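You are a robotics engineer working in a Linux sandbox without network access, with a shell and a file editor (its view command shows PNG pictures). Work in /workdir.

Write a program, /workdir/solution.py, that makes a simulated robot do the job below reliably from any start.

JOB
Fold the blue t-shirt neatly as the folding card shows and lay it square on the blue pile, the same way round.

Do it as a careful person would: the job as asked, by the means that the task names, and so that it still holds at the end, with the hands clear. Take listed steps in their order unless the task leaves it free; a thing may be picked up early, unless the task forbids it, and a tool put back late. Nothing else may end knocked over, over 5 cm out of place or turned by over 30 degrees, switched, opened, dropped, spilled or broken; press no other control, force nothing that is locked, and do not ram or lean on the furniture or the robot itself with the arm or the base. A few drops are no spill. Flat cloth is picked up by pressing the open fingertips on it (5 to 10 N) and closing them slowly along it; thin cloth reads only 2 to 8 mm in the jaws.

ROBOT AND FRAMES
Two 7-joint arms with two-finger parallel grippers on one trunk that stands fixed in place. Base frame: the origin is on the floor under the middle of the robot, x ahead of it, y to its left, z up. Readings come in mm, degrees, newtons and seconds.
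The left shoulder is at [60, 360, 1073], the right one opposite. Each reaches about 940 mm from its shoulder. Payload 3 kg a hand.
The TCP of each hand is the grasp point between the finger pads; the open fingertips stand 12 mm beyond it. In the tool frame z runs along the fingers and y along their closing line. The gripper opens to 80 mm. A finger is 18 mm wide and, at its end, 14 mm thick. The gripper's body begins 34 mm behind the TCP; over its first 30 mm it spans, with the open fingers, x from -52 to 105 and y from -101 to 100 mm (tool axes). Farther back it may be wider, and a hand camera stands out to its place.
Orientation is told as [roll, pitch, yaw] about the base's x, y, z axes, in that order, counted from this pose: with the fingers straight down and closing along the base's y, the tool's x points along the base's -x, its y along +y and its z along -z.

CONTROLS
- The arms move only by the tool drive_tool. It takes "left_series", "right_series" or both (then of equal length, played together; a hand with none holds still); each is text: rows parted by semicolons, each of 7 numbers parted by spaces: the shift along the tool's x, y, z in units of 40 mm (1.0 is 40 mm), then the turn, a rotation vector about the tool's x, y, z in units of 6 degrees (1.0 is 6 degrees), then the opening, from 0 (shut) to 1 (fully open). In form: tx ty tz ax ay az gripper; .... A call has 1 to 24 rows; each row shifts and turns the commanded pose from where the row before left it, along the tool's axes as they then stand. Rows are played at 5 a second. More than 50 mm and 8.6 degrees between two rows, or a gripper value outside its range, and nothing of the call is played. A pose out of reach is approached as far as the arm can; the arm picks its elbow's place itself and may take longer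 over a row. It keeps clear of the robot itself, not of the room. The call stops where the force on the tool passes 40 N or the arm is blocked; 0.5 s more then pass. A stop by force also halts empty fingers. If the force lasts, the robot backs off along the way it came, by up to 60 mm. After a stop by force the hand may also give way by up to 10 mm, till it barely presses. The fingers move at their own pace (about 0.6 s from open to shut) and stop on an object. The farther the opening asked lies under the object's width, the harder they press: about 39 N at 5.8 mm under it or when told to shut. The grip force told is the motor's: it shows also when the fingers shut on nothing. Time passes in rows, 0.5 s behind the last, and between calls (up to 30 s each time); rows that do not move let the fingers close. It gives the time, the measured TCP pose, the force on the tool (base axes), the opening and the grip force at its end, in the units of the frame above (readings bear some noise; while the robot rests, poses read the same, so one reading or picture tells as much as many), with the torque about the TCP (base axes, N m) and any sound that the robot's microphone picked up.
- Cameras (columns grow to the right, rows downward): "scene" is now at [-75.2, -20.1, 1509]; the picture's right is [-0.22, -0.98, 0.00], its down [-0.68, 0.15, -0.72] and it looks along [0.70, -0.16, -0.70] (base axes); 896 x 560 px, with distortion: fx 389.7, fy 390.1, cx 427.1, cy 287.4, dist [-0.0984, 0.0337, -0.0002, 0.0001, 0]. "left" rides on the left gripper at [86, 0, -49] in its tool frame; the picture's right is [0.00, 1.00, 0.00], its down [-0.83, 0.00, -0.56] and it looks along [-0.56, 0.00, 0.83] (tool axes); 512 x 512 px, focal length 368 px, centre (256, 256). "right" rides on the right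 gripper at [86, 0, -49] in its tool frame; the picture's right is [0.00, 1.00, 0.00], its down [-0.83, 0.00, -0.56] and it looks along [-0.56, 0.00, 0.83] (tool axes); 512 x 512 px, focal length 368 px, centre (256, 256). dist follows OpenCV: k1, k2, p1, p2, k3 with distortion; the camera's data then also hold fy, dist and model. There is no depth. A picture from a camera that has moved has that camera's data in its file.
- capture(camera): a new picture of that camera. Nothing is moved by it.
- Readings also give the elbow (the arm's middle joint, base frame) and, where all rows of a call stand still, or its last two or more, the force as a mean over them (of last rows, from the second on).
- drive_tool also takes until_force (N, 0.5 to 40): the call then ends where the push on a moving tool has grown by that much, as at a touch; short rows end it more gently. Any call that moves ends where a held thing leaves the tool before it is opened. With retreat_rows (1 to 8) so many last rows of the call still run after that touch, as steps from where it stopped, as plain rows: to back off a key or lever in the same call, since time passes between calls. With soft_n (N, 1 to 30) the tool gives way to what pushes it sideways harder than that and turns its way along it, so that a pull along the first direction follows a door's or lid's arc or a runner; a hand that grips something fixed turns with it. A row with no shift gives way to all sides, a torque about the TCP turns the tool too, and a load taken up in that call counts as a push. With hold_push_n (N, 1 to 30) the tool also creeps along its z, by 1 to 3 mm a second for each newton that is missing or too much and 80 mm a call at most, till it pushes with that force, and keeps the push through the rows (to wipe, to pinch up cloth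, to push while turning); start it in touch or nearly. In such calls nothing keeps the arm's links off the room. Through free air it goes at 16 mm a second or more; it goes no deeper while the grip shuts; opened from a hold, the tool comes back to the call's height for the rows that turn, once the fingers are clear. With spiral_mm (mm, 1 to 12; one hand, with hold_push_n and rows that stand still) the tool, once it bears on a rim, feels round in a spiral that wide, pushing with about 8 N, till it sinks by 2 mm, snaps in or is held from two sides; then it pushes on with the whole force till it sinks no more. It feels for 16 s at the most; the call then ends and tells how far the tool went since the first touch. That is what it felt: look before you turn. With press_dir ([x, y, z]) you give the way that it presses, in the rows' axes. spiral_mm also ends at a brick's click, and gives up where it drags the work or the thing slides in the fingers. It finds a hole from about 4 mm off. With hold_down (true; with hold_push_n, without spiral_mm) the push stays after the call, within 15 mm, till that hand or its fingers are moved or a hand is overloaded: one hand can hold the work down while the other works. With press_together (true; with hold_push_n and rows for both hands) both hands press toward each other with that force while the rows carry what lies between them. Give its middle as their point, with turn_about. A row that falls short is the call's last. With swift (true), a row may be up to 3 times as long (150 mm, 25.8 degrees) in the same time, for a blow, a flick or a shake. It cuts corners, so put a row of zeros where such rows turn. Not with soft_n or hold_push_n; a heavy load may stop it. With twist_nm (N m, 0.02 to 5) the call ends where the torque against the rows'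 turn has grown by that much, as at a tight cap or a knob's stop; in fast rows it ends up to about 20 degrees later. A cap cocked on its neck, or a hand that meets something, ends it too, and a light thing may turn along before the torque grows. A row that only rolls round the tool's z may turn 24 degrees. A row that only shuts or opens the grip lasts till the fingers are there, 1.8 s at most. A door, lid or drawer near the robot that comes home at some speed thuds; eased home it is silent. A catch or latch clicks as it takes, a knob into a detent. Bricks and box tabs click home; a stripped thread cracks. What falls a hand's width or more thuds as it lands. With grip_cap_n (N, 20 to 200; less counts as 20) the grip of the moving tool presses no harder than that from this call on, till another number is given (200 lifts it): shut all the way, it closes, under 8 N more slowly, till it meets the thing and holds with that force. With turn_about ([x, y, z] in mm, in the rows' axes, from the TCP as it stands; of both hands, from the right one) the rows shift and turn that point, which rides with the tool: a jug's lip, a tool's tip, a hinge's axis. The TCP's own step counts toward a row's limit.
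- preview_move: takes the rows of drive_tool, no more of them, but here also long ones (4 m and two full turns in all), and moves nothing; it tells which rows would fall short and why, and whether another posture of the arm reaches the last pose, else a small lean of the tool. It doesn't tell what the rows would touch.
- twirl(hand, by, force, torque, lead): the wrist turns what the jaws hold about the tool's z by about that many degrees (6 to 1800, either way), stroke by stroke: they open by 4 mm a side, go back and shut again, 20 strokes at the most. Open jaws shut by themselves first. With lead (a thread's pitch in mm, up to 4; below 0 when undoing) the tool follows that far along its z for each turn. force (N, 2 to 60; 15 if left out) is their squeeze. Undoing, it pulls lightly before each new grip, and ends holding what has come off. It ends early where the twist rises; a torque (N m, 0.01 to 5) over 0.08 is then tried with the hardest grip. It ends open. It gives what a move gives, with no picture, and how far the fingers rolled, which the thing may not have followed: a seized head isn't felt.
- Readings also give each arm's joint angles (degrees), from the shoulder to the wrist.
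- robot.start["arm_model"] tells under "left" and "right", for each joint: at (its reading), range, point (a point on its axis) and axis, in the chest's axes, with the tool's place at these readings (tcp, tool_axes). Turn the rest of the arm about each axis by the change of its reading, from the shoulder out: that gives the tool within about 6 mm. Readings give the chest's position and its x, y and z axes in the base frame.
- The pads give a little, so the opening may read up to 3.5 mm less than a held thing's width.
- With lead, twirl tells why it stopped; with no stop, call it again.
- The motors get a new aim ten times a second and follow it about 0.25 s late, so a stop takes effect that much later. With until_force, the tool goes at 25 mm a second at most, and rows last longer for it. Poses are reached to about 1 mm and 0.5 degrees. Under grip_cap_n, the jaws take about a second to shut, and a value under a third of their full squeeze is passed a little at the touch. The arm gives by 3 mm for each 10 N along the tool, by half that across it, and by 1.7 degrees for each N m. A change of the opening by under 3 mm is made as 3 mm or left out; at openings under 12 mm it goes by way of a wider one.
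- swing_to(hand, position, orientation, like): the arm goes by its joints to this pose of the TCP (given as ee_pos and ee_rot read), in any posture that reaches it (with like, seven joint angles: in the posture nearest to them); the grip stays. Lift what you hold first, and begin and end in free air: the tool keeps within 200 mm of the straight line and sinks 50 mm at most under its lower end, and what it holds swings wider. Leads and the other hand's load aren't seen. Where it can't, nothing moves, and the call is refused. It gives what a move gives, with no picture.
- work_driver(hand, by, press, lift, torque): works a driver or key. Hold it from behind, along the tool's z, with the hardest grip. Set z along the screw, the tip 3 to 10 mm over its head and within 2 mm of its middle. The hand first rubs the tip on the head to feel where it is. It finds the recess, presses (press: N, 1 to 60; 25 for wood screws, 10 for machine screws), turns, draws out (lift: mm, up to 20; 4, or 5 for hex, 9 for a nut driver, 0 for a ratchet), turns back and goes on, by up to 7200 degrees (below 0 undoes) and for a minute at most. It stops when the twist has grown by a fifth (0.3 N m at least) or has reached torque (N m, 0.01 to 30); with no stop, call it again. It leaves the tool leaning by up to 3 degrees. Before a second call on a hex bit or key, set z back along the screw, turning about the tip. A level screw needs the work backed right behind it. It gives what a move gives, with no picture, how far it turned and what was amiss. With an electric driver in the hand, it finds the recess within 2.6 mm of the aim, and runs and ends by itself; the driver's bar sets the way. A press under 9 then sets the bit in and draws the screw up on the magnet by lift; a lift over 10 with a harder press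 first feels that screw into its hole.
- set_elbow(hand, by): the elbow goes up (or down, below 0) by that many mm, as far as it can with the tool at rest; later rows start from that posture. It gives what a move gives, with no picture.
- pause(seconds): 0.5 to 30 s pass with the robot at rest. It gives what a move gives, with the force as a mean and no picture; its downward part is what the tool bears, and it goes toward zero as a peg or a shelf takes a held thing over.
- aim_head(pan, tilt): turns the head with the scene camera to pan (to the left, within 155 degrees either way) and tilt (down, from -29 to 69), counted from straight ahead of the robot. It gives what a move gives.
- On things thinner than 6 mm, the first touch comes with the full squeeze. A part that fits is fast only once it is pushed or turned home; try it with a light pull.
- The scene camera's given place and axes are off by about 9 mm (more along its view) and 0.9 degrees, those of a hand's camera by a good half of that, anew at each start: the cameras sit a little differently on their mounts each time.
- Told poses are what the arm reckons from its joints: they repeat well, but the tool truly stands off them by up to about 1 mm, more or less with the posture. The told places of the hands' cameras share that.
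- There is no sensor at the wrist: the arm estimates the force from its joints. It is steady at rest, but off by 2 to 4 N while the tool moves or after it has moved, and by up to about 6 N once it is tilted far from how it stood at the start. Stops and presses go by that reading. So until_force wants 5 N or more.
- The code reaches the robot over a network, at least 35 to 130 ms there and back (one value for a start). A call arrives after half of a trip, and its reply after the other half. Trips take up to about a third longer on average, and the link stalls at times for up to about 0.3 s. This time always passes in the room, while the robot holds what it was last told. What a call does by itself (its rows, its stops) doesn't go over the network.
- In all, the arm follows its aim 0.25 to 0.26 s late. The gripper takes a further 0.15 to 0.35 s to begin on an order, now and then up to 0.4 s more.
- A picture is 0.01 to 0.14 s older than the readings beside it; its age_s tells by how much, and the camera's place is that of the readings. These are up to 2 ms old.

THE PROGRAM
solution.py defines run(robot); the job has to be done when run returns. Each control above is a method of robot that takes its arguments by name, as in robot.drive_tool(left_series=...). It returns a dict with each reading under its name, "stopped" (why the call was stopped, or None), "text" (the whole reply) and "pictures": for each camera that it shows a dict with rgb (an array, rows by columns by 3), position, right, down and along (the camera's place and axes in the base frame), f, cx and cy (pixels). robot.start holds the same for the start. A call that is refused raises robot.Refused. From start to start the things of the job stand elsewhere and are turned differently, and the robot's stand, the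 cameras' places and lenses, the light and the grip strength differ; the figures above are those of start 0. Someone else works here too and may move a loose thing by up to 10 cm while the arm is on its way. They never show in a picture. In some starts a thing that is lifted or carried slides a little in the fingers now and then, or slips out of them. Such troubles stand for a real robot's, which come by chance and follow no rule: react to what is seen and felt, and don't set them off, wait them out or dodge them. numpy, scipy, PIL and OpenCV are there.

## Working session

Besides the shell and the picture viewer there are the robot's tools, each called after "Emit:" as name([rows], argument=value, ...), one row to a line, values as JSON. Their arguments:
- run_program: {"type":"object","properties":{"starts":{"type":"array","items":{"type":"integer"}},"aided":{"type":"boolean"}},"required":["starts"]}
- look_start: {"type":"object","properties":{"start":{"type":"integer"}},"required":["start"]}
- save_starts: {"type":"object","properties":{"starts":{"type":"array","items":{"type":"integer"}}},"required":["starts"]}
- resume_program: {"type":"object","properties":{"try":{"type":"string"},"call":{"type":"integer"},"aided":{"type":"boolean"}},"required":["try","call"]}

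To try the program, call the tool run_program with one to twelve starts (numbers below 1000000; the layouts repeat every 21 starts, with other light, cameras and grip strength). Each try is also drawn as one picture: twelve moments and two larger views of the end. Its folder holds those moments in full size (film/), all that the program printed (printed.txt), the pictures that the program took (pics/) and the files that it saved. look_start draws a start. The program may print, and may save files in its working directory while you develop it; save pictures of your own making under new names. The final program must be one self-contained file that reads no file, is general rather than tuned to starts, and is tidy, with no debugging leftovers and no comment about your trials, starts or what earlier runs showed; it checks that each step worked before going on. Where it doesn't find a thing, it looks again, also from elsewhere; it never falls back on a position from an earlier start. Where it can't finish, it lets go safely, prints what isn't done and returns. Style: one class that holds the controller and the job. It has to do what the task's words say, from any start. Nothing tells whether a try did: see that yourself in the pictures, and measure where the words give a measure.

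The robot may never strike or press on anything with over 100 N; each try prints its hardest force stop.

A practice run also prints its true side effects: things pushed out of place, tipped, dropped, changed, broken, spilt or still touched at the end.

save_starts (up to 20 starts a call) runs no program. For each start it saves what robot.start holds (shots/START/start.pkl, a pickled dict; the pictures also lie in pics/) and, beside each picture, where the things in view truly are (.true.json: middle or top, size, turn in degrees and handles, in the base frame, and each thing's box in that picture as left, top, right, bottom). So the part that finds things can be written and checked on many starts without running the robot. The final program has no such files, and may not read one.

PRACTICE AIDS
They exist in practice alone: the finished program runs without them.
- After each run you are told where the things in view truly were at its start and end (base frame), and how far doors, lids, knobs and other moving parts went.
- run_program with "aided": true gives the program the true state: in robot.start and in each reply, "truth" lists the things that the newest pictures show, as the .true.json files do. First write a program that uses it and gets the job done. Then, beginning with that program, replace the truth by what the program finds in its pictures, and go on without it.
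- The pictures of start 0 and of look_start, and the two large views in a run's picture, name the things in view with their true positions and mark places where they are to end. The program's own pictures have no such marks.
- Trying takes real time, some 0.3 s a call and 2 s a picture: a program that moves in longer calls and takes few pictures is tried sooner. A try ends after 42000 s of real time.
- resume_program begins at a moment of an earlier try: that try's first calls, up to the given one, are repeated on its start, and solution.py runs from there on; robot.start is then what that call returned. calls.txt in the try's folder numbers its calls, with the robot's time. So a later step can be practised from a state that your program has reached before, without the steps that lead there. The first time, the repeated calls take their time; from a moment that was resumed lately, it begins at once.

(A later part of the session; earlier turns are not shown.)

```bash
cd /workdir; for s in 0 1 2 3 4 5 6 7 8 9 10 11; do echo "-- $s $(head -1 runs/027_start$s/log.txt | tr -d "' " | cut -c10-)"; grep -E "SHORT|Failed|Error| pinched" runs/027_start$s/log.txt | sed -e 's/ J\[.*//' | cut -c1-260; done
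```

```text
-- 0 ,inset:32,inset2:32,twist:0,roll:0,top:265,back:55,push_lean:25,press:14,last:20}
31 pinched t28.3 L[812,80,761] w2.3 R[637,-204,755] w1.9
44 pinched t53.4 L[604,281,757] w8.0 R[604,-328,756] w3.4
59 pinched t79.8 L[817,30,758] w6.5 R[616,37,760] w6.8
90 pinched t126.8 L[827,28,762] w7.6 R[611,37,764] w6.8
   SHORT call 106 {'right': ([719.0, -550.0, 759.0], [598.0, -161.0, 765.0])} stopped in row 8 (right hand): the force on the tool passed its limit at 40 N (the readings are from after the stop); the commanded pose is now the measured onestopped in row 8 (righ
   SHORT call 114 {'right': ([713.0, -551.0, 759.0], [587.0, -196.0, 763.0])} stopped in row 5 (right hand): the force on the tool passed its limit at 40 N (the readings are from after the stop); the commanded pose is now the measured onestopped in row 5 (righ
   SHORT call 122 {'right': ([710.0, -551.0, 759.0], [589.0, -234.0, 764.0])} stopped in row 5 (right hand): the force on the tool passed its limit at 40 N (the readings are from after the stop); the commanded pose is now the measured onestopped in row 5 (righ
    raise self.Failed("the pile is not back in its place")
<run_path>.ShirtFolder.Failed: the pile is not back in its place
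-- 1 ,inset:45,inset2:45,twist:0,roll:6,top:265,back:70,push_lean:25,press:14,last:8}
31 pinched t28.7 L[826,57,760] w2.8 R[633,-213,755] w3.6
45 pinched t53.8 L[613,273,757] w7.6 R[615,-335,757] w4.0
60 pinched t80.2 L[804,23,758] w5.2 R[623,22,759] w7.8
91 pinched t122.3 L[804,48,758] w4.0 R[611,37,762] w6.0
107 pinched t141.8 L[805,71,760] w3.6 R[611,58,761] w5.6
-- 2 ,inset:32,inset2:32,twist:0,roll:6,top:280,back:55,push_lean:25,press:20,last:20}
31 pinched t27.4 L[729,37,758] w3.3 R[542,-234,756] w3.3
44 pinched t49.0 L[602,289,758] w4.5 R[612,-318,757] w4.2
60 pinched t75.4 L[769,33,758] w8.1 R[556,28,760] w7.2
91 pinched t123.5 L[772,33,760] w8.4 R[559,31,763] w8.4
-- 3 ,inset:58,inset2:58,twist:0,roll:0,top:265,back:55,push_lean:18,press:14,last:20}
31 pinched t31.8 L[849,58,759] w3.1 R[658,-214,755] w2.9
45 pinched t55.2 L[611,289,759] w3.9 R[605,-315,756] w3.3
60 pinched t84.1 L[780,29,758] w5.8 R[644,31,759] w2.5
76 pinched t110.0 L[782,39,758] w8.2 R[645,43,760] w7.9
108 pinched t160.1 L[790,31,763] w8.5 R[644,36,764] w4.0
124 pinched t181.4 L[792,51,762] w7.6 R[643,61,767] w2.9
140 pinched t205.8 L[792,64,761] w8.2 R[646,72,765] w3.4
-- 4 ,inset:32,inset2:32,twist:12,roll:6,top:280,back:70,push_lean:25,press:14,last:20}
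31 pinched t31.7 L[782,82,759] w2.6 R[630,-210,755] w3.5
44 pinched t55.0 L[606,278,758] w4.2 R[611,-316,757] w3.5
60 pinched t86.0 L[810,39,758] w8.0 R[596,40,760] w7.4
91 pinched t135.2 L[811,30,762] w7.4 R[599,34,762] w5.8
   SHORT call 106 {'right': ([720.0, -547.0, 759.0], [595.0, -146.0, 765.0])} stopped in row 7 (right hand): the force on the tool passed its limit at 40 N (the readings are from after the stop); the commanded pose is now the measured onestopped in row 7 (righ
   SHORT call 114 {'right': ([717.0, -545.0, 759.0], [685.0, -444.0, 767.0])} stopped in row 16 (right hand): the force on the tool passed its limit at 40 N (the readings are from after the stop); the commanded pose is now the measured onestopped in row 16 (ri
    raise self.Failed("the pile is not back in its place")
<run_path>.ShirtFolder.Failed: the pile is not back in its place
-- 5 ,inset:45,inset2:45,twist:0,roll:0,top:280,back:70,push_lean:18,press:20,last:8}
31 pinched t25.1 L[772,6,759] w2.6 R[600,-277,755] w2.4
45 pinched t52.8 L[607,272,757] w8.6 R[621,-326,758] w3.2
60 pinched t76.7 L[762,38,760] w0.0 R[563,43,763] w0.0
76 pinched t99.4 L[761,38,757] w3.7 R[566,43,759] w0.0
94 pinched t128.2 L[759,38,758] w7.4 R[567,48,760] w7.0
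    raise self.Failed("the pile was not found")
<run_path>.ShirtFolder.Failed: the pile was not found
-- 6 ,inset:45,inset2:45,twist:12,roll:0,top:280,back:55,push_lean:25,press:14,last:8}
31 pinched t31.4 L[840,66,760] w2.7 R[662,-214,755] w3.0
44 pinched t51.1 L[607,287,757] w3.4 R[606,-321,757] w3.8
60 pinched t80.2 L[802,25,758] w6.5 R[617,24,760] w2.3
76 pinched t104.4 L[804,40,758] w7.6 R[620,35,761] w0.0
92 pinched t128.6 L[806,46,758] w8.0 R[622,40,760] w0.0
    raise self.Failed("the middle of the shirt could not be picked up")
<run_path>.ShirtFolder.Failed: the middle of the shirt could not be picked up
-- 7 ,inset:58,inset2:58,twist:0,roll:6,top:280,back:55,push_lean:18,press:20,last:20}
31 pinched t29.7 L[747,-8,758] w2.7 R[554,-279,755] w0.8
    raise self.Failed("the shirt did not come to lie spread, with one side folded in")
<run_path>.ShirtFolder.Failed: the shirt did not come to lie spread, with one side folded in
-- 8 ,inset:58,inset2:58,twist:12,roll:6,top:280,back:70,push_lean:18,press:14,last:20}
31 pinched t30.3 L[783,80,758] w3.7 R[629,-213,755] w3.1
44 pinched t51.0 L[604,286,758] w3.2 R[606,-311,757] w3.6
60 pinched t81.0 L[797,36,758] w7.8 R[626,35,760] w0.0
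75 pinched t100.3 L[799,45,760] w6.0 R[627,42,760] w0.0
92 pinched t126.9 L[798,46,757] w8.3 R[630,47,760] w0.0
    raise self.Failed("the middle of the shirt could not be picked up")
<run_path>.ShirtFolder.Failed: the middle of the shirt could not be picked up
-- 9 ,inset:32,inset2:32,twist:12,roll:0,top:265,back:70,push_lean:25,press:20,last:20}
31 pinched t31.2 L[776,47,758] w3.8 R[612,-243,755] w1.9
45 pinched t59.1 L[601,275,757] w7.4 R[610,-311,758] w4.1
60 pinched t90.2 L[771,41,756] w4.3 R[562,44,760] w7.2
76 pinched t115.3 L[772,61,756] w7.2 R[561,63,759] w8.2
   SHORT call 93 {'right': ([606.0, -223.0, 887.0], [601.0, -219.0, 877.0])} None
108 pinched t170.2 L[778,41,762] w4.6 R[557,34,764] w6.7
124 pinched t196.4 L[772,60,761] w6.0 R[554,52,765] w6.2
   SHORT call 139 {'right': ([709.0, -595.0, 758.0], [675.0, -465.0, 762.0])} stopped in row 20 (right hand): the force on the tool passed its limit at 40 N (the readings are from after the stop); the commanded pose is now the measured onestopped in row 20 (ri
-- 10 ,inset:45,inset2:45,twist:12,roll:6,top:265,back:55,push_lean:18,press:20,last:8}
31 pinched t31.4 L[838,38,760] w3.0 R[639,-230,754] w3.5
44 pinched t51.7 L[611,286,757] w4.1 R[605,-320,756] w3.8
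59 pinched t79.4 L[751,29,757] w7.0 R[578,38,758] w5.9
91 pinched t127.2 L[755,35,762] w8.4 R[576,35,762] w7.3
-- 11 ,inset:58,inset2:58,twist:12,roll:0,top:265,back:70,push_lean:18,press:20,last:20}
31 pinched t28.8 L[756,23,759] w3.0 R[596,-269,755] w3.0
44 pinched t49.3 L[603,281,759] w3.4 R[618,-327,757] w3.4
59 pinched t77.9 L[743,29,759] w7.6 R[583,31,759] w3.0
77 pinched t106.2 L[743,44,760] w6.8 R[588,46,760] w8.0
109 pinched t153.3 L[749,35,764] w6.5 R[588,36,764] w6.8
```

```bash
cd /workdir; python dev/s.py 027 'foldhem+@0' 4 300 440,1000,-480,420,748; O=b python dev/s.py 027 'layonpile+@0' 6 300 440,1000,-120,480,752; O=c python dev/s.py 027 'returnpile_right@1' 6 320 380,880,-480,20,795; python dev/m.py 027 foldhem@0 8 back,top
```

```text
  0 55 265 y -343..347(690)   46..314(269)  32..298(266)  24..288(265)  24..292(269)  28..296(268) tips 76 244
  1 70 265 y -354..338(692)   30..296(267)  20..284(263)  14..290(276)  16..300(284)  20..308(289) tips 82 246
  2 55 280 y -346..344(690)   33..306(273)  21..290(269)  15..293(278)  20..305(285)  27..307(280) tips 75 244
  3 55 265 y -347..343(690)   46..310(264)  28..284(255)  24..274(251)  26..284(258)  34..292(259) tips 60 224
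  4 70 280 y -338..342(680)   28..300(273)  14..284(271)   2..280(278)   8..300(292)  16..306(290) tips 66 94
  5 70 280 y -336..349(685)   32..309(277)  21..297(276)   8..296(288)  11..298(287)  17..305(288) tips 75 243
  6 55 280 y -352..335(687)   43..301(258)  19..292(273)  12..287(275)  17..298(281)  24..304(280) tips 85 252
  8 70 280 y -341..347(688)   32..299(267)  16..295(279)   8..297(289)  11..307(296)  16..306(290) tips 65 233
  9 70 265 y -334..354(688)   40..299(259)  27..289(262)  18..292(274)  18..301(283)  24..308(284) tips 71 99
 10 55 265 y -344..339(683)   45..302(257)  35..292(257)  19..284(265)  22..285(263)  28..288(260) tips 60 231
 11 70 265 y -347..346(693)   43..307(264)  22..289(267)  13..291(278)  13..298(285)  15..303(288) tips 70 240
```

```bash
cd /workdir; wc dev/sol.py
```

```text
  777  5111 41820 dev/sol.py
```

```bash
cd /workdir; cat dev/sol.py | head -420
```

```text
"""Fold the blue t-shirt as the card shows and lay it on the blue pile.

Base frame, millimetres and degrees. The shirt is worked on lying along the
table's front edge, hem to the left and collar to the right, because only a
strip of the table is within reach.
"""
import cv2
import numpy as np
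from scipy.optimize import least_squares
from scipy.spatial.transform import Rotation

HANDS = ("left", "right")
SIDE = {"left": 1, "right": -1}
UP = np.array([0.0, 0.0, 1.0])
FINGERTIP = 12.0
CAMERA_IN_TOOL = np.array([86.0, 0.0, -49.0])
CAMERA_AXIS = np.array([-0.5617, 0.0, 0.8274])
SHOULDER = np.array([60.0, 360.0, 1073.0])
WRIST_BACK, WRIST_ASIDE, WRIST_REACH = 207.0, 88.0, 708.0


class ShirtFolder:
    class Failed(Exception):
        """A step did not work out."""

    def __init__(self, robot):
        self.robot = robot
        self.state = dict(robot.start)
        self.aim = {h: self.measured(h) for h in HANDS}
        self.opening = {h: 1.0 for h in HANDS}
        self.mount = {h: np.zeros(6) for h in HANDS}
        self.table = 740.0
        self.p = {}

    def note(self, tag):
        pass

    # ------------------------------------------------------------ geometry

    @staticmethod
    def heading(azimuth):
        a = np.radians(azimuth)
        return np.array([np.cos(a), np.sin(a), 0.0])

    @staticmethod
    def azimuth(v):
        return float(np.degrees(np.arctan2(v[1], v[0])))

    def attitude(self, yaw, lean=0.0, toward=0.0):
        """Fingers down, turned by yaw, then leant toward an azimuth."""
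        tilt = Rotation.from_rotvec(lean * self.heading(toward - 90), degrees=True)
        return (tilt * Rotation.from_euler("z", yaw, degrees=True)).as_matrix() @ np.diag([-1.0, 1, -1])

    def at(self, xy, height):
        return np.array([xy[0], xy[1], self.table + height])

    @staticmethod
    def overreach(hand, position, axes):
        """By how much the wrist would be too far from the shoulder."""
        arm = position - WRIST_BACK * axes[:, 2] - SHOULDER * [1, SIDE[hand], 1]
        along = arm @ axes[:, 2]
        aside = np.sqrt(arm @ arm - along ** 2) - WRIST_ASIDE
        return np.hypot(along, aside) - WRIST_REACH

    def within_reach(self, hand, position, axes, toward=None, most=80, spare=0.0):
        """The axes, leant no further toward an azimuth (outward if None) than the reach calls for."""
        if toward is None:
            toward = self.azimuth(position - SHOULDER * [1, SIDE[hand], 1])
        degree = Rotation.from_rotvec(self.heading(toward - 90), degrees=True).as_matrix()
        for _ in range(most):
            miss = self.overreach(hand, position, axes)
            if miss <= -spare or self.overreach(hand, position, degree @ axes) > miss:
                break
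            axes = degree @ axes
        return axes

    def pose(self, hand, position, yaw, lean=0.0, toward=None, most=80, spare=5.0):
        position = np.asarray(position, float)
        if toward is None:
            toward = self.azimuth(position - SHOULDER * [1, SIDE[hand], 1])
        return position, self.within_reach(hand, position, self.attitude(yaw, lean, toward), toward, int(most - lean), spare)

    # -------------------------------------------------------------- motion

    def measured(self, hand):
        turn = Rotation.from_euler("xyz", self.state[hand + "_ee_rot"], degrees=True)
        return np.array(self.state[hand + "_ee_pos"], float), turn.as_matrix() @ np.diag([-1.0, 1, -1])

    def width(self, hand):
        return self.state[hand + "_grip_width"]

    def miss(self, rows, index):
        """How far the hands stand from a row, a degree counting as two millimetres."""
        def off(now, row):
            twist = np.degrees(Rotation.from_matrix(now[1].T @ row[1]).magnitude())
            return max(np.linalg.norm(now[0] - row[0]), 2 * twist)
        return max(off(self.measured(h), rows[h][index]) for h in rows)

    def send(self, rows, **options):
        """One call through rows of (position, axes, opening), counted from where the hands truly are."""
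        for hand, poses in rows.items():
            position, axes = self.measured(hand)
            text = []
            for to, to_axes, opening in poses:
                shift = axes.T @ (to - position)
                turn = Rotation.from_matrix(axes.T @ to_axes).as_rotvec(degrees=True)
                if np.linalg.norm(shift) > 49.5 or np.linalg.norm(turn) > 8.5:
                    options["swift"] = True
                text.append(" ".join(f"{v:.4f}" for v in (*shift / 40, *turn / 6, opening)))
                position, axes = to, to_axes
            options[hand + "_series"] = "; ".join(text)
            self.aim[hand], self.opening[hand] = (position, axes), opening
        self.state.update(self.robot.drive_tool(**options))

    def play(self, rows, **options):
        """Drive through the rows, going on behind one that falls a little short."""
        count, first = len(next(iter(rows.values()))), 0
        while first < count:
            last = min(first + 24, count)
            self.send({h: r[first:last] for h, r in rows.items()}, **options)
            if options and (self.state["stopped"] or last == count):
                self.aim.update({h: self.measured(h) for h in rows})
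                return
            if self.miss(rows, last - 1) > 12:
                last = 1 + min(range(first, last), key=lambda i: self.miss(rows, i))
                if self.state["stopped"] or self.miss(rows, last - 1) > 45:
                    self.aim.update({h: self.measured(h) for h in rows})
                    raise self.Failed(f"a move was cut short ({self.state['stopped'] or 'out of reach'})")
            first = last

    def leg(self, start, goal, step, turn):
        """Rows that take the hands straight from one set of poses to the next."""
        for count in range(1, 200):
            rows, fine = {}, True
            for h, (position, axes, opening) in goal.items():
                spin = Rotation.from_matrix(start[h][1].T @ axes).as_rotvec()
                rows[h] = []
                last = start[h]
                for t in np.arange(1, count + 1) / count:
                    p = start[h][0] + (position - start[h][0]) * t
                    a = self.within_reach(h, p, start[h][1] @ Rotation.from_rotvec(spin * t).as_matrix(), spare=-8)
                    fine &= np.linalg.norm(p - last[0]) <= step
                    fine &= np.degrees(Rotation.from_matrix(last[1].T @ a).magnitude()) <= turn
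                    last = p, a, opening
                    rows[h].append(last)
            if fine:
                return rows
        raise self.Failed("a move could not be planned")

    def move(self, step=120.0, turn=22.0, **ways):
        """Take the hands together through waypoints (position, axes, opening); what is left out stays."""
        options = {k: ways.pop(k) for k in list(ways) if k not in HANDS}
        ways = {h: w if isinstance(w, list) else [w] for h, w in ways.items()}
        rows = {h: [(*self.aim[h], self.opening[h])] for h in ways}
        for i in range(max(map(len, ways.values()))):
            now = {h: rows[h][-1] for h in ways}
            points = {h: (*way[min(i, len(way) - 1)], None, None, None) for h, way in ways.items()}
            goal = {h: [old if new is None else np.asarray(new, float) for old, new in zip(now[h], points[h])]
                    for h in ways}
            for h, more in self.leg(now, goal, step, turn).items():
                rows[h] += more
        self.play({h: r[1:] for h, r in rows.items()}, **options)

    def follow(self, poses, **options):
        """Carry the shirt through poses of both hands, and check that they still hold it."""
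        self.move(**{h: [pose[h] for pose in poses] for h in HANDS}, **options)
        if not self.holding():
            raise self.Failed("the shirt slipped out of the fingers")

    def holding(self):
        return all(self.width(h) > 0.7 for h in HANDS)

    def relax(self, hand):
        """Bring an elbow that has wandered aside back up."""
        if abs(self.state[hand + "_joint angles"][2]) > 24:
            try:
                self.state.update(self.robot.swing_to(
                    hand=hand, position=list(self.state[hand + "_ee_pos"]),
                    orientation=list(self.state[hand + "_ee_rot"]), like=[0, 20, 0, 90, 0, 80, 0]))
            except self.robot.Refused:
                return
            self.aim[hand] = self.measured(hand)

    def pinch(self, grips, thickness, opening, least=0.7, step=120):
        """Press the open fingertips on the cloth and close them along it; rise again if too little is caught."""
        self.move(step=step, **{h: [(p + 45 * UP, axes, opening), (p + (thickness + 6) * UP,), (p + (thickness - 2) * UP,)]
                                for h, (p, axes) in grips.items()})
        self.note("over")
        self.play({h: [(*self.aim[h], opening)] * 2 for h in HANDS}, hold_push_n=6)
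        self.note("pressed")
        self.play({h: [(*self.aim[h], 0.0)] for h in HANDS}, hold_push_n=6)
        self.note("pinched")
        if all(self.width(h) > least for h in HANDS):
            return True
        self.move(**{h: (self.aim[h][0] + 2 * UP,) for h in HANDS})
        self.play({h: [(*self.aim[h], opening)] for h in HANDS})
        self.move(step=45, **{h: (self.aim[h][0] + 90 * UP,) for h in HANDS})
        return False

    def let_go(self, outward, sweep):
        """Open, stroke the edge that stood in the jaws flat toward an azimuth, and rise."""
        self.play({h: [(*self.aim[h], 0.3)] for h in HANDS})
        self.note("opened")
        way = ((sweep / 2, 0), (sweep, 2), (sweep * 1.3, 24), (sweep * 1.3, 70), (sweep * 1.3, 115))
        self.move(step=49, **{h: [(self.aim[h][0] + s * self.heading(outward) + z * UP,) for s, z in way] for h in HANDS})

    # -------------------------------------------------------------- vision

    @staticmethod
    def shifted(picture, mount):
        """The picture with its camera moved and turned in its own axes."""
        axes = np.array([picture["right"], picture["down"], picture["along"]], float)
        right, down, along = Rotation.from_rotvec(mount[3:], degrees=True).as_matrix() @ axes
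        return {**picture, "position": picture["position"] + mount[:3] @ axes,
                "right": right, "down": down, "along": along}

    @staticmethod
    def project(picture, points):
        d = np.asarray(points, float) - picture["position"]
        depth = np.maximum(d @ picture["along"], 1e-3)
        x = np.clip(d @ picture["right"] / depth, -2, 2)
        y = np.clip(d @ picture["down"] / depth, -2, 2)
        k1, k2, p1, p2, k3 = picture.get("dist", np.zeros(5))
        r2 = x * x + y * y
        radial = 1 + r2 * (k1 + r2 * (k2 + r2 * k3))
        u = x * radial + 2 * p1 * x * y + p2 * (r2 + 2 * x * x)
        v = y * radial + 2 * p2 * x * y + p1 * (r2 + 2 * y * y)
        return np.stack([picture["cx"] + picture["f"] * u,
                         picture["cy"] + picture.get("fy", picture["f"]) * v], -1).astype(np.float32)

    def look(self, camera):
        """A new picture, with its mount corrected and the part that fingers hide marked."""
        picture = self.robot.capture(camera=camera)["pictures"][camera]
        picture = self.shifted(picture, self.mount.get(camera, np.zeros(6)))
        free = np.ones(picture["rgb"].shape[:2], np.uint8)
        if camera in HANDS:
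            position, axes = self.measured(camera)
            gap = self.width(camera) / 2
            for sign in (1, -1):
                box = [(x, sign * y, z) for x in (-14, 13) for y in (gap - 5, gap + 30) for z in (-30, 14)]
                corners = self.project(picture, position + np.array(box) @ axes.T)
                cv2.fillConvexPoly(free, cv2.convexHull(corners.astype(np.int32)), 0)
        picture["free"] = free
        return picture

    def camera_pose(self, hand, target, distance, axes):
        """The tool pose whose camera looks at the target from that distance."""
        for _ in range(30):
            position = target - axes @ (distance * CAMERA_AXIS + CAMERA_IN_TOOL)
            axes = self.within_reach(hand, position, axes, most=2, spare=10)
        return position, axes

    @staticmethod
    def blueness(rgb):
        colour = cv2.GaussianBlur(rgb.astype(np.float32), (0, 0), 0.8)
        return (colour[..., 2] - colour[..., 0]) / (colour[..., 2] + colour[..., 0] + 25)

    def blue(self, picture):
        """Above 0 where the picture shows blue cloth, whatever the colour cast."""
        tone = self.blueness(picture["rgb"])
        light = picture["rgb"].sum(2, dtype=np.float32)
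        ground = np.percentile(tone[light > np.percentile(light, 70)], 15)
        rich = tone[(tone > ground + 0.15) & (light > 100)]
        return tone - ground - (0.45 * (np.median(rich) - ground) if len(rich) > 300 else 0.2)

    @staticmethod
    def grid(centre, half, cell=1.0):
        """Points of a level plane; rows run along x, columns along y."""
        x = centre[0] + np.arange(-half[0], half[0], cell)
        y = centre[1] + np.arange(-half[1], half[1], cell)
        return np.stack([*np.meshgrid(x, y, indexing="ij"), np.full((len(x), len(y)), centre[2])], -1)

    def outlines(self, pictures, centre, half, cell=1.0, least=15000):
        """Outlines of the blue things in a level plane, each spot judged from the steepest view."""
        plane = self.grid(centre, half, cell)
        best = np.zeros(plane.shape[:2], np.float32)
        mask = np.zeros(plane.shape[:2], np.uint8)
        for picture in pictures:
            pixels = self.project(picture, plane)
            ray = picture["position"] - plane
            steep = ray[..., 2] / np.linalg.norm(ray, axis=-1)
            steep *= cv2.remap(picture["free"], pixels, None, cv2.INTER_NEAREST)
            shown = cv2.remap(self.blue(picture), pixels, None, cv2.INTER_LINEAR, borderMode=cv2.BORDER_REPLICATE) > 0
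            mask = np.where(steep > best, shown, mask).astype(np.uint8)
            best = np.maximum(best, steep)
        mask = cv2.morphologyEx(mask, cv2.MORPH_OPEN, np.ones((3, 3), np.uint8))
        found = cv2.findContours(mask, cv2.RETR_EXTERNAL, cv2.CHAIN_APPROX_NONE)[0]
        found = sorted(found, key=cv2.contourArea, reverse=True)
        return [plane[c[:, 0, 1], c[:, 0, 0], :2] for c in found if cv2.contourArea(c) * cell ** 2 > least]

    @staticmethod
    def area(outline):
        return cv2.contourArea(outline.astype(np.float32))

    @staticmethod
    def middle(outline):
        m = cv2.moments(outline.astype(np.float32))
        return np.array([m["m10"], m["m01"]]) / m["m00"]

    def farthest(self, outline, azimuth):
        reach = outline @ self.heading(azimuth)[:2]
        return outline[reach > reach.max() - 1.5].mean(0)

    def box(self, outline, near):
        """The smallest rectangle round an outline: middle, azimuth (close to near), length, width."""
        turn = cv2.minAreaRect(outline.astype(np.float32))[2]
        turn = near + (turn - near + 45) % 90 - 45
        frame = np.array([self.heading(turn)[:2], self.heading(turn + 90)[:2]])
        local = outline @ frame.T
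        return (local.max(0) + local.min(0)) / 2 @ frame, turn, *np.ptp(local, axis=0)

    def track(self, pictures, centre):
        """Pixels of the same bits of cloth in all pictures, NaN where one is not seen."""
        half, patch, search = 170, 14, 34
        plane = self.grid(centre, (half, half))
        maps = [self.project(p, plane) for p in pictures]
        views = []
        for picture, pixels in zip(pictures, maps):
            grey = cv2.remap(np.log(picture["rgb"].sum(2, dtype=np.float32) + 30), pixels, None, cv2.INTER_LINEAR)
            grey = cv2.GaussianBlur(grey, (0, 0), 0.9)
            grey -= cv2.GaussianBlur(grey, (0, 0), 4)
            views.append(grey / np.sqrt(cv2.GaussianBlur(grey * grey, (0, 0), 5) + 1e-5))
        cloth = cv2.remap(self.blue(pictures[0]), maps[0], None, cv2.INTER_LINEAR) > 0
        edge = patch + search
        tracks = []
        for i in range(edge, 2 * half - edge, 8):
            for j in range(edge, 2 * half - edge, 8):
                if not cloth[i - 8:i + 9, j - 8:j + 9].all():
                    continue
                sample = views[0][i - patch:i + patch + 1, j - patch:j + patch + 1]
                seen = [maps[0][i, j]]
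                for view, pixels in zip(views[1:], maps[1:]):
                    spot = self.match(view[i - edge:i + edge + 1, j - edge:j + edge + 1], sample)
                    if spot is None:
                        seen.append((np.nan, np.nan))
                    else:
                        (a, b), (da, db) = np.divmod(spot + (i - search, j - search), 1)
                        cell = pixels[int(a):int(a) + 2, int(b):int(b) + 2]
                        seen.append(np.einsum("a,b,abk->k", (1 - da, da), (1 - db, db), cell))
                tracks.append(seen)
        tracks = np.array(tracks, float).reshape(-1, len(pictures), 2)
        return tracks[np.isfinite(tracks[..., 0]).sum(1) >= min(3, len(pictures))]

    @staticmethod
    def match(area, sample):
        """Where the sample lies in the area, if that is beyond doubt."""
        s = cv2.matchTemplate(area, sample, cv2.TM_CCOEFF_NORMED)
        a, b = np.unravel_index(s.argmax(), s.shape)
        if not (0 < a < len(s) - 1 and 0 < b < len(s) - 1) or s[a, b] < 0.45:
            return None
        best = s[a, b]
        da = (s[a + 1, b] - s[a - 1, b]) / (2 * (2 * best - s[a + 1, b] - s[a - 1, b]) + 1e-9)
        db = (s[a, b + 1] - s[a, b - 1]) / (2 * (2 * best - s[a, b + 1] - s[a, b - 1]) + 1e-9)
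        s[max(a - 3, 0):a + 4, max(b - 3, 0):b + 4] = 0
        return np.array([a + da, b + db]) if s.max() < 0.8 * best else None

    @staticmethod
    def triangulate(pictures, tracks):
        """The points that the tracks show, and by how many pixels each sight misses its point."""
        seen = np.isfinite(tracks[..., 0])
        origins = np.array([p["position"] for p in pictures])
        rays = np.stack([np.c_[(np.nan_to_num(tracks[:, k]) - (p["cx"], p["cy"])) / p["f"], np.ones(len(tracks))]
                         @ np.array([p["right"], p["down"], p["along"]]) for k, p in enumerate(pictures)], 1)
        rays /= np.linalg.norm(rays, axis=2, keepdims=True)
        across = (np.eye(3) - rays[..., :, None] * rays[..., None, :]) * seen[..., None, None]
        points = np.linalg.solve(across.sum(1), np.einsum("nkij,kj->ni", across, origins)[..., None])[..., 0]
        sight = points[:, None] - origins
        miss = np.einsum("nkij,nkj->nki", across, sight) / np.linalg.norm(sight, axis=2, keepdims=True)
        return points, miss[seen] * pictures[0]["f"]

    def fit_mount(self, pictures, centre):
        """The shift of a hand camera on its mount that makes its pictures agree."""
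        tracks = self.track(pictures, centre)
        if len(tracks) < 20:
            return None

        def misses(mount):
            miss = self.triangulate([self.shifted(p, mount) for p in pictures], tracks)[1]
            soft = miss / (1 + (miss ** 2).sum(1, keepdims=True)) ** 0.4
            return np.r_[soft.ravel() / 0.7, mount / (5, 5, 5, 0.5, 0.5, 0.5)]

        return least_squares(misses, np.zeros(6)).x

    # ------------------------------------------------------ getting ready

    def park(self):
        self.move(**{h: ((400, 620 * SIDE[h], 1100), self.attitude(0), 1.0) for h in HANDS})

    def survey(self):
        """Find the shirt and the pile roughly, from the head."""
        self.park()
        self.overview = self.look("scene")
        things = self.outlines([self.overview], self.at((750, -200), 20), (400, 950), 3.0, 25000)
        if len(things) < 2:
            raise self.Failed("the shirt and the pile were not both found")
        pile = max(things, key=lambda o: self.area(o) / np.prod(self.box(o, 0)[2:]))
        self.pile = self.box(pile, 0)
        self.heap = next(o for o in things if o is not pile)

    def calibrate(self):
        """Look at the shirt from several sides to learn how the hand cameras sit."""
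        middle = self.middle(self.heap)
        spots = {h: self.at(middle + (-25, 170 * SIDE[h] + 20), 25) for h in HANDS}
        pictures = {h: [] for h in HANDS}
        views = ((0, -22, 270, (0, 0)), (-60, 0, 250, (0, 0)), (0, 10, 330, (0, 0)),
                 (0, -10, 220, (-50, 0)), (70, 0, 270, (-20, 0)))
        for yaw, lean, distance, aside in views:
            self.move(**{h: [self.camera_pose(h, spots[h] + (*aside, 0), distance, self.attitude(yaw, lean)), ()]
                         for h in HANDS})
            for h in HANDS:
                pictures[h].append(self.look(h))
        for h in HANDS:
            mount = self.fit_mount(pictures[h], spots[h])
            if mount is None:
                raise self.Failed("the hand cameras could not be calibrated")
            self.mount[h] = mount

    def find_front_edge(self):
        """The table's front edge: the strongest straight step from dark to light near the robot."""
        y = self.middle(self.heap)[1]
```

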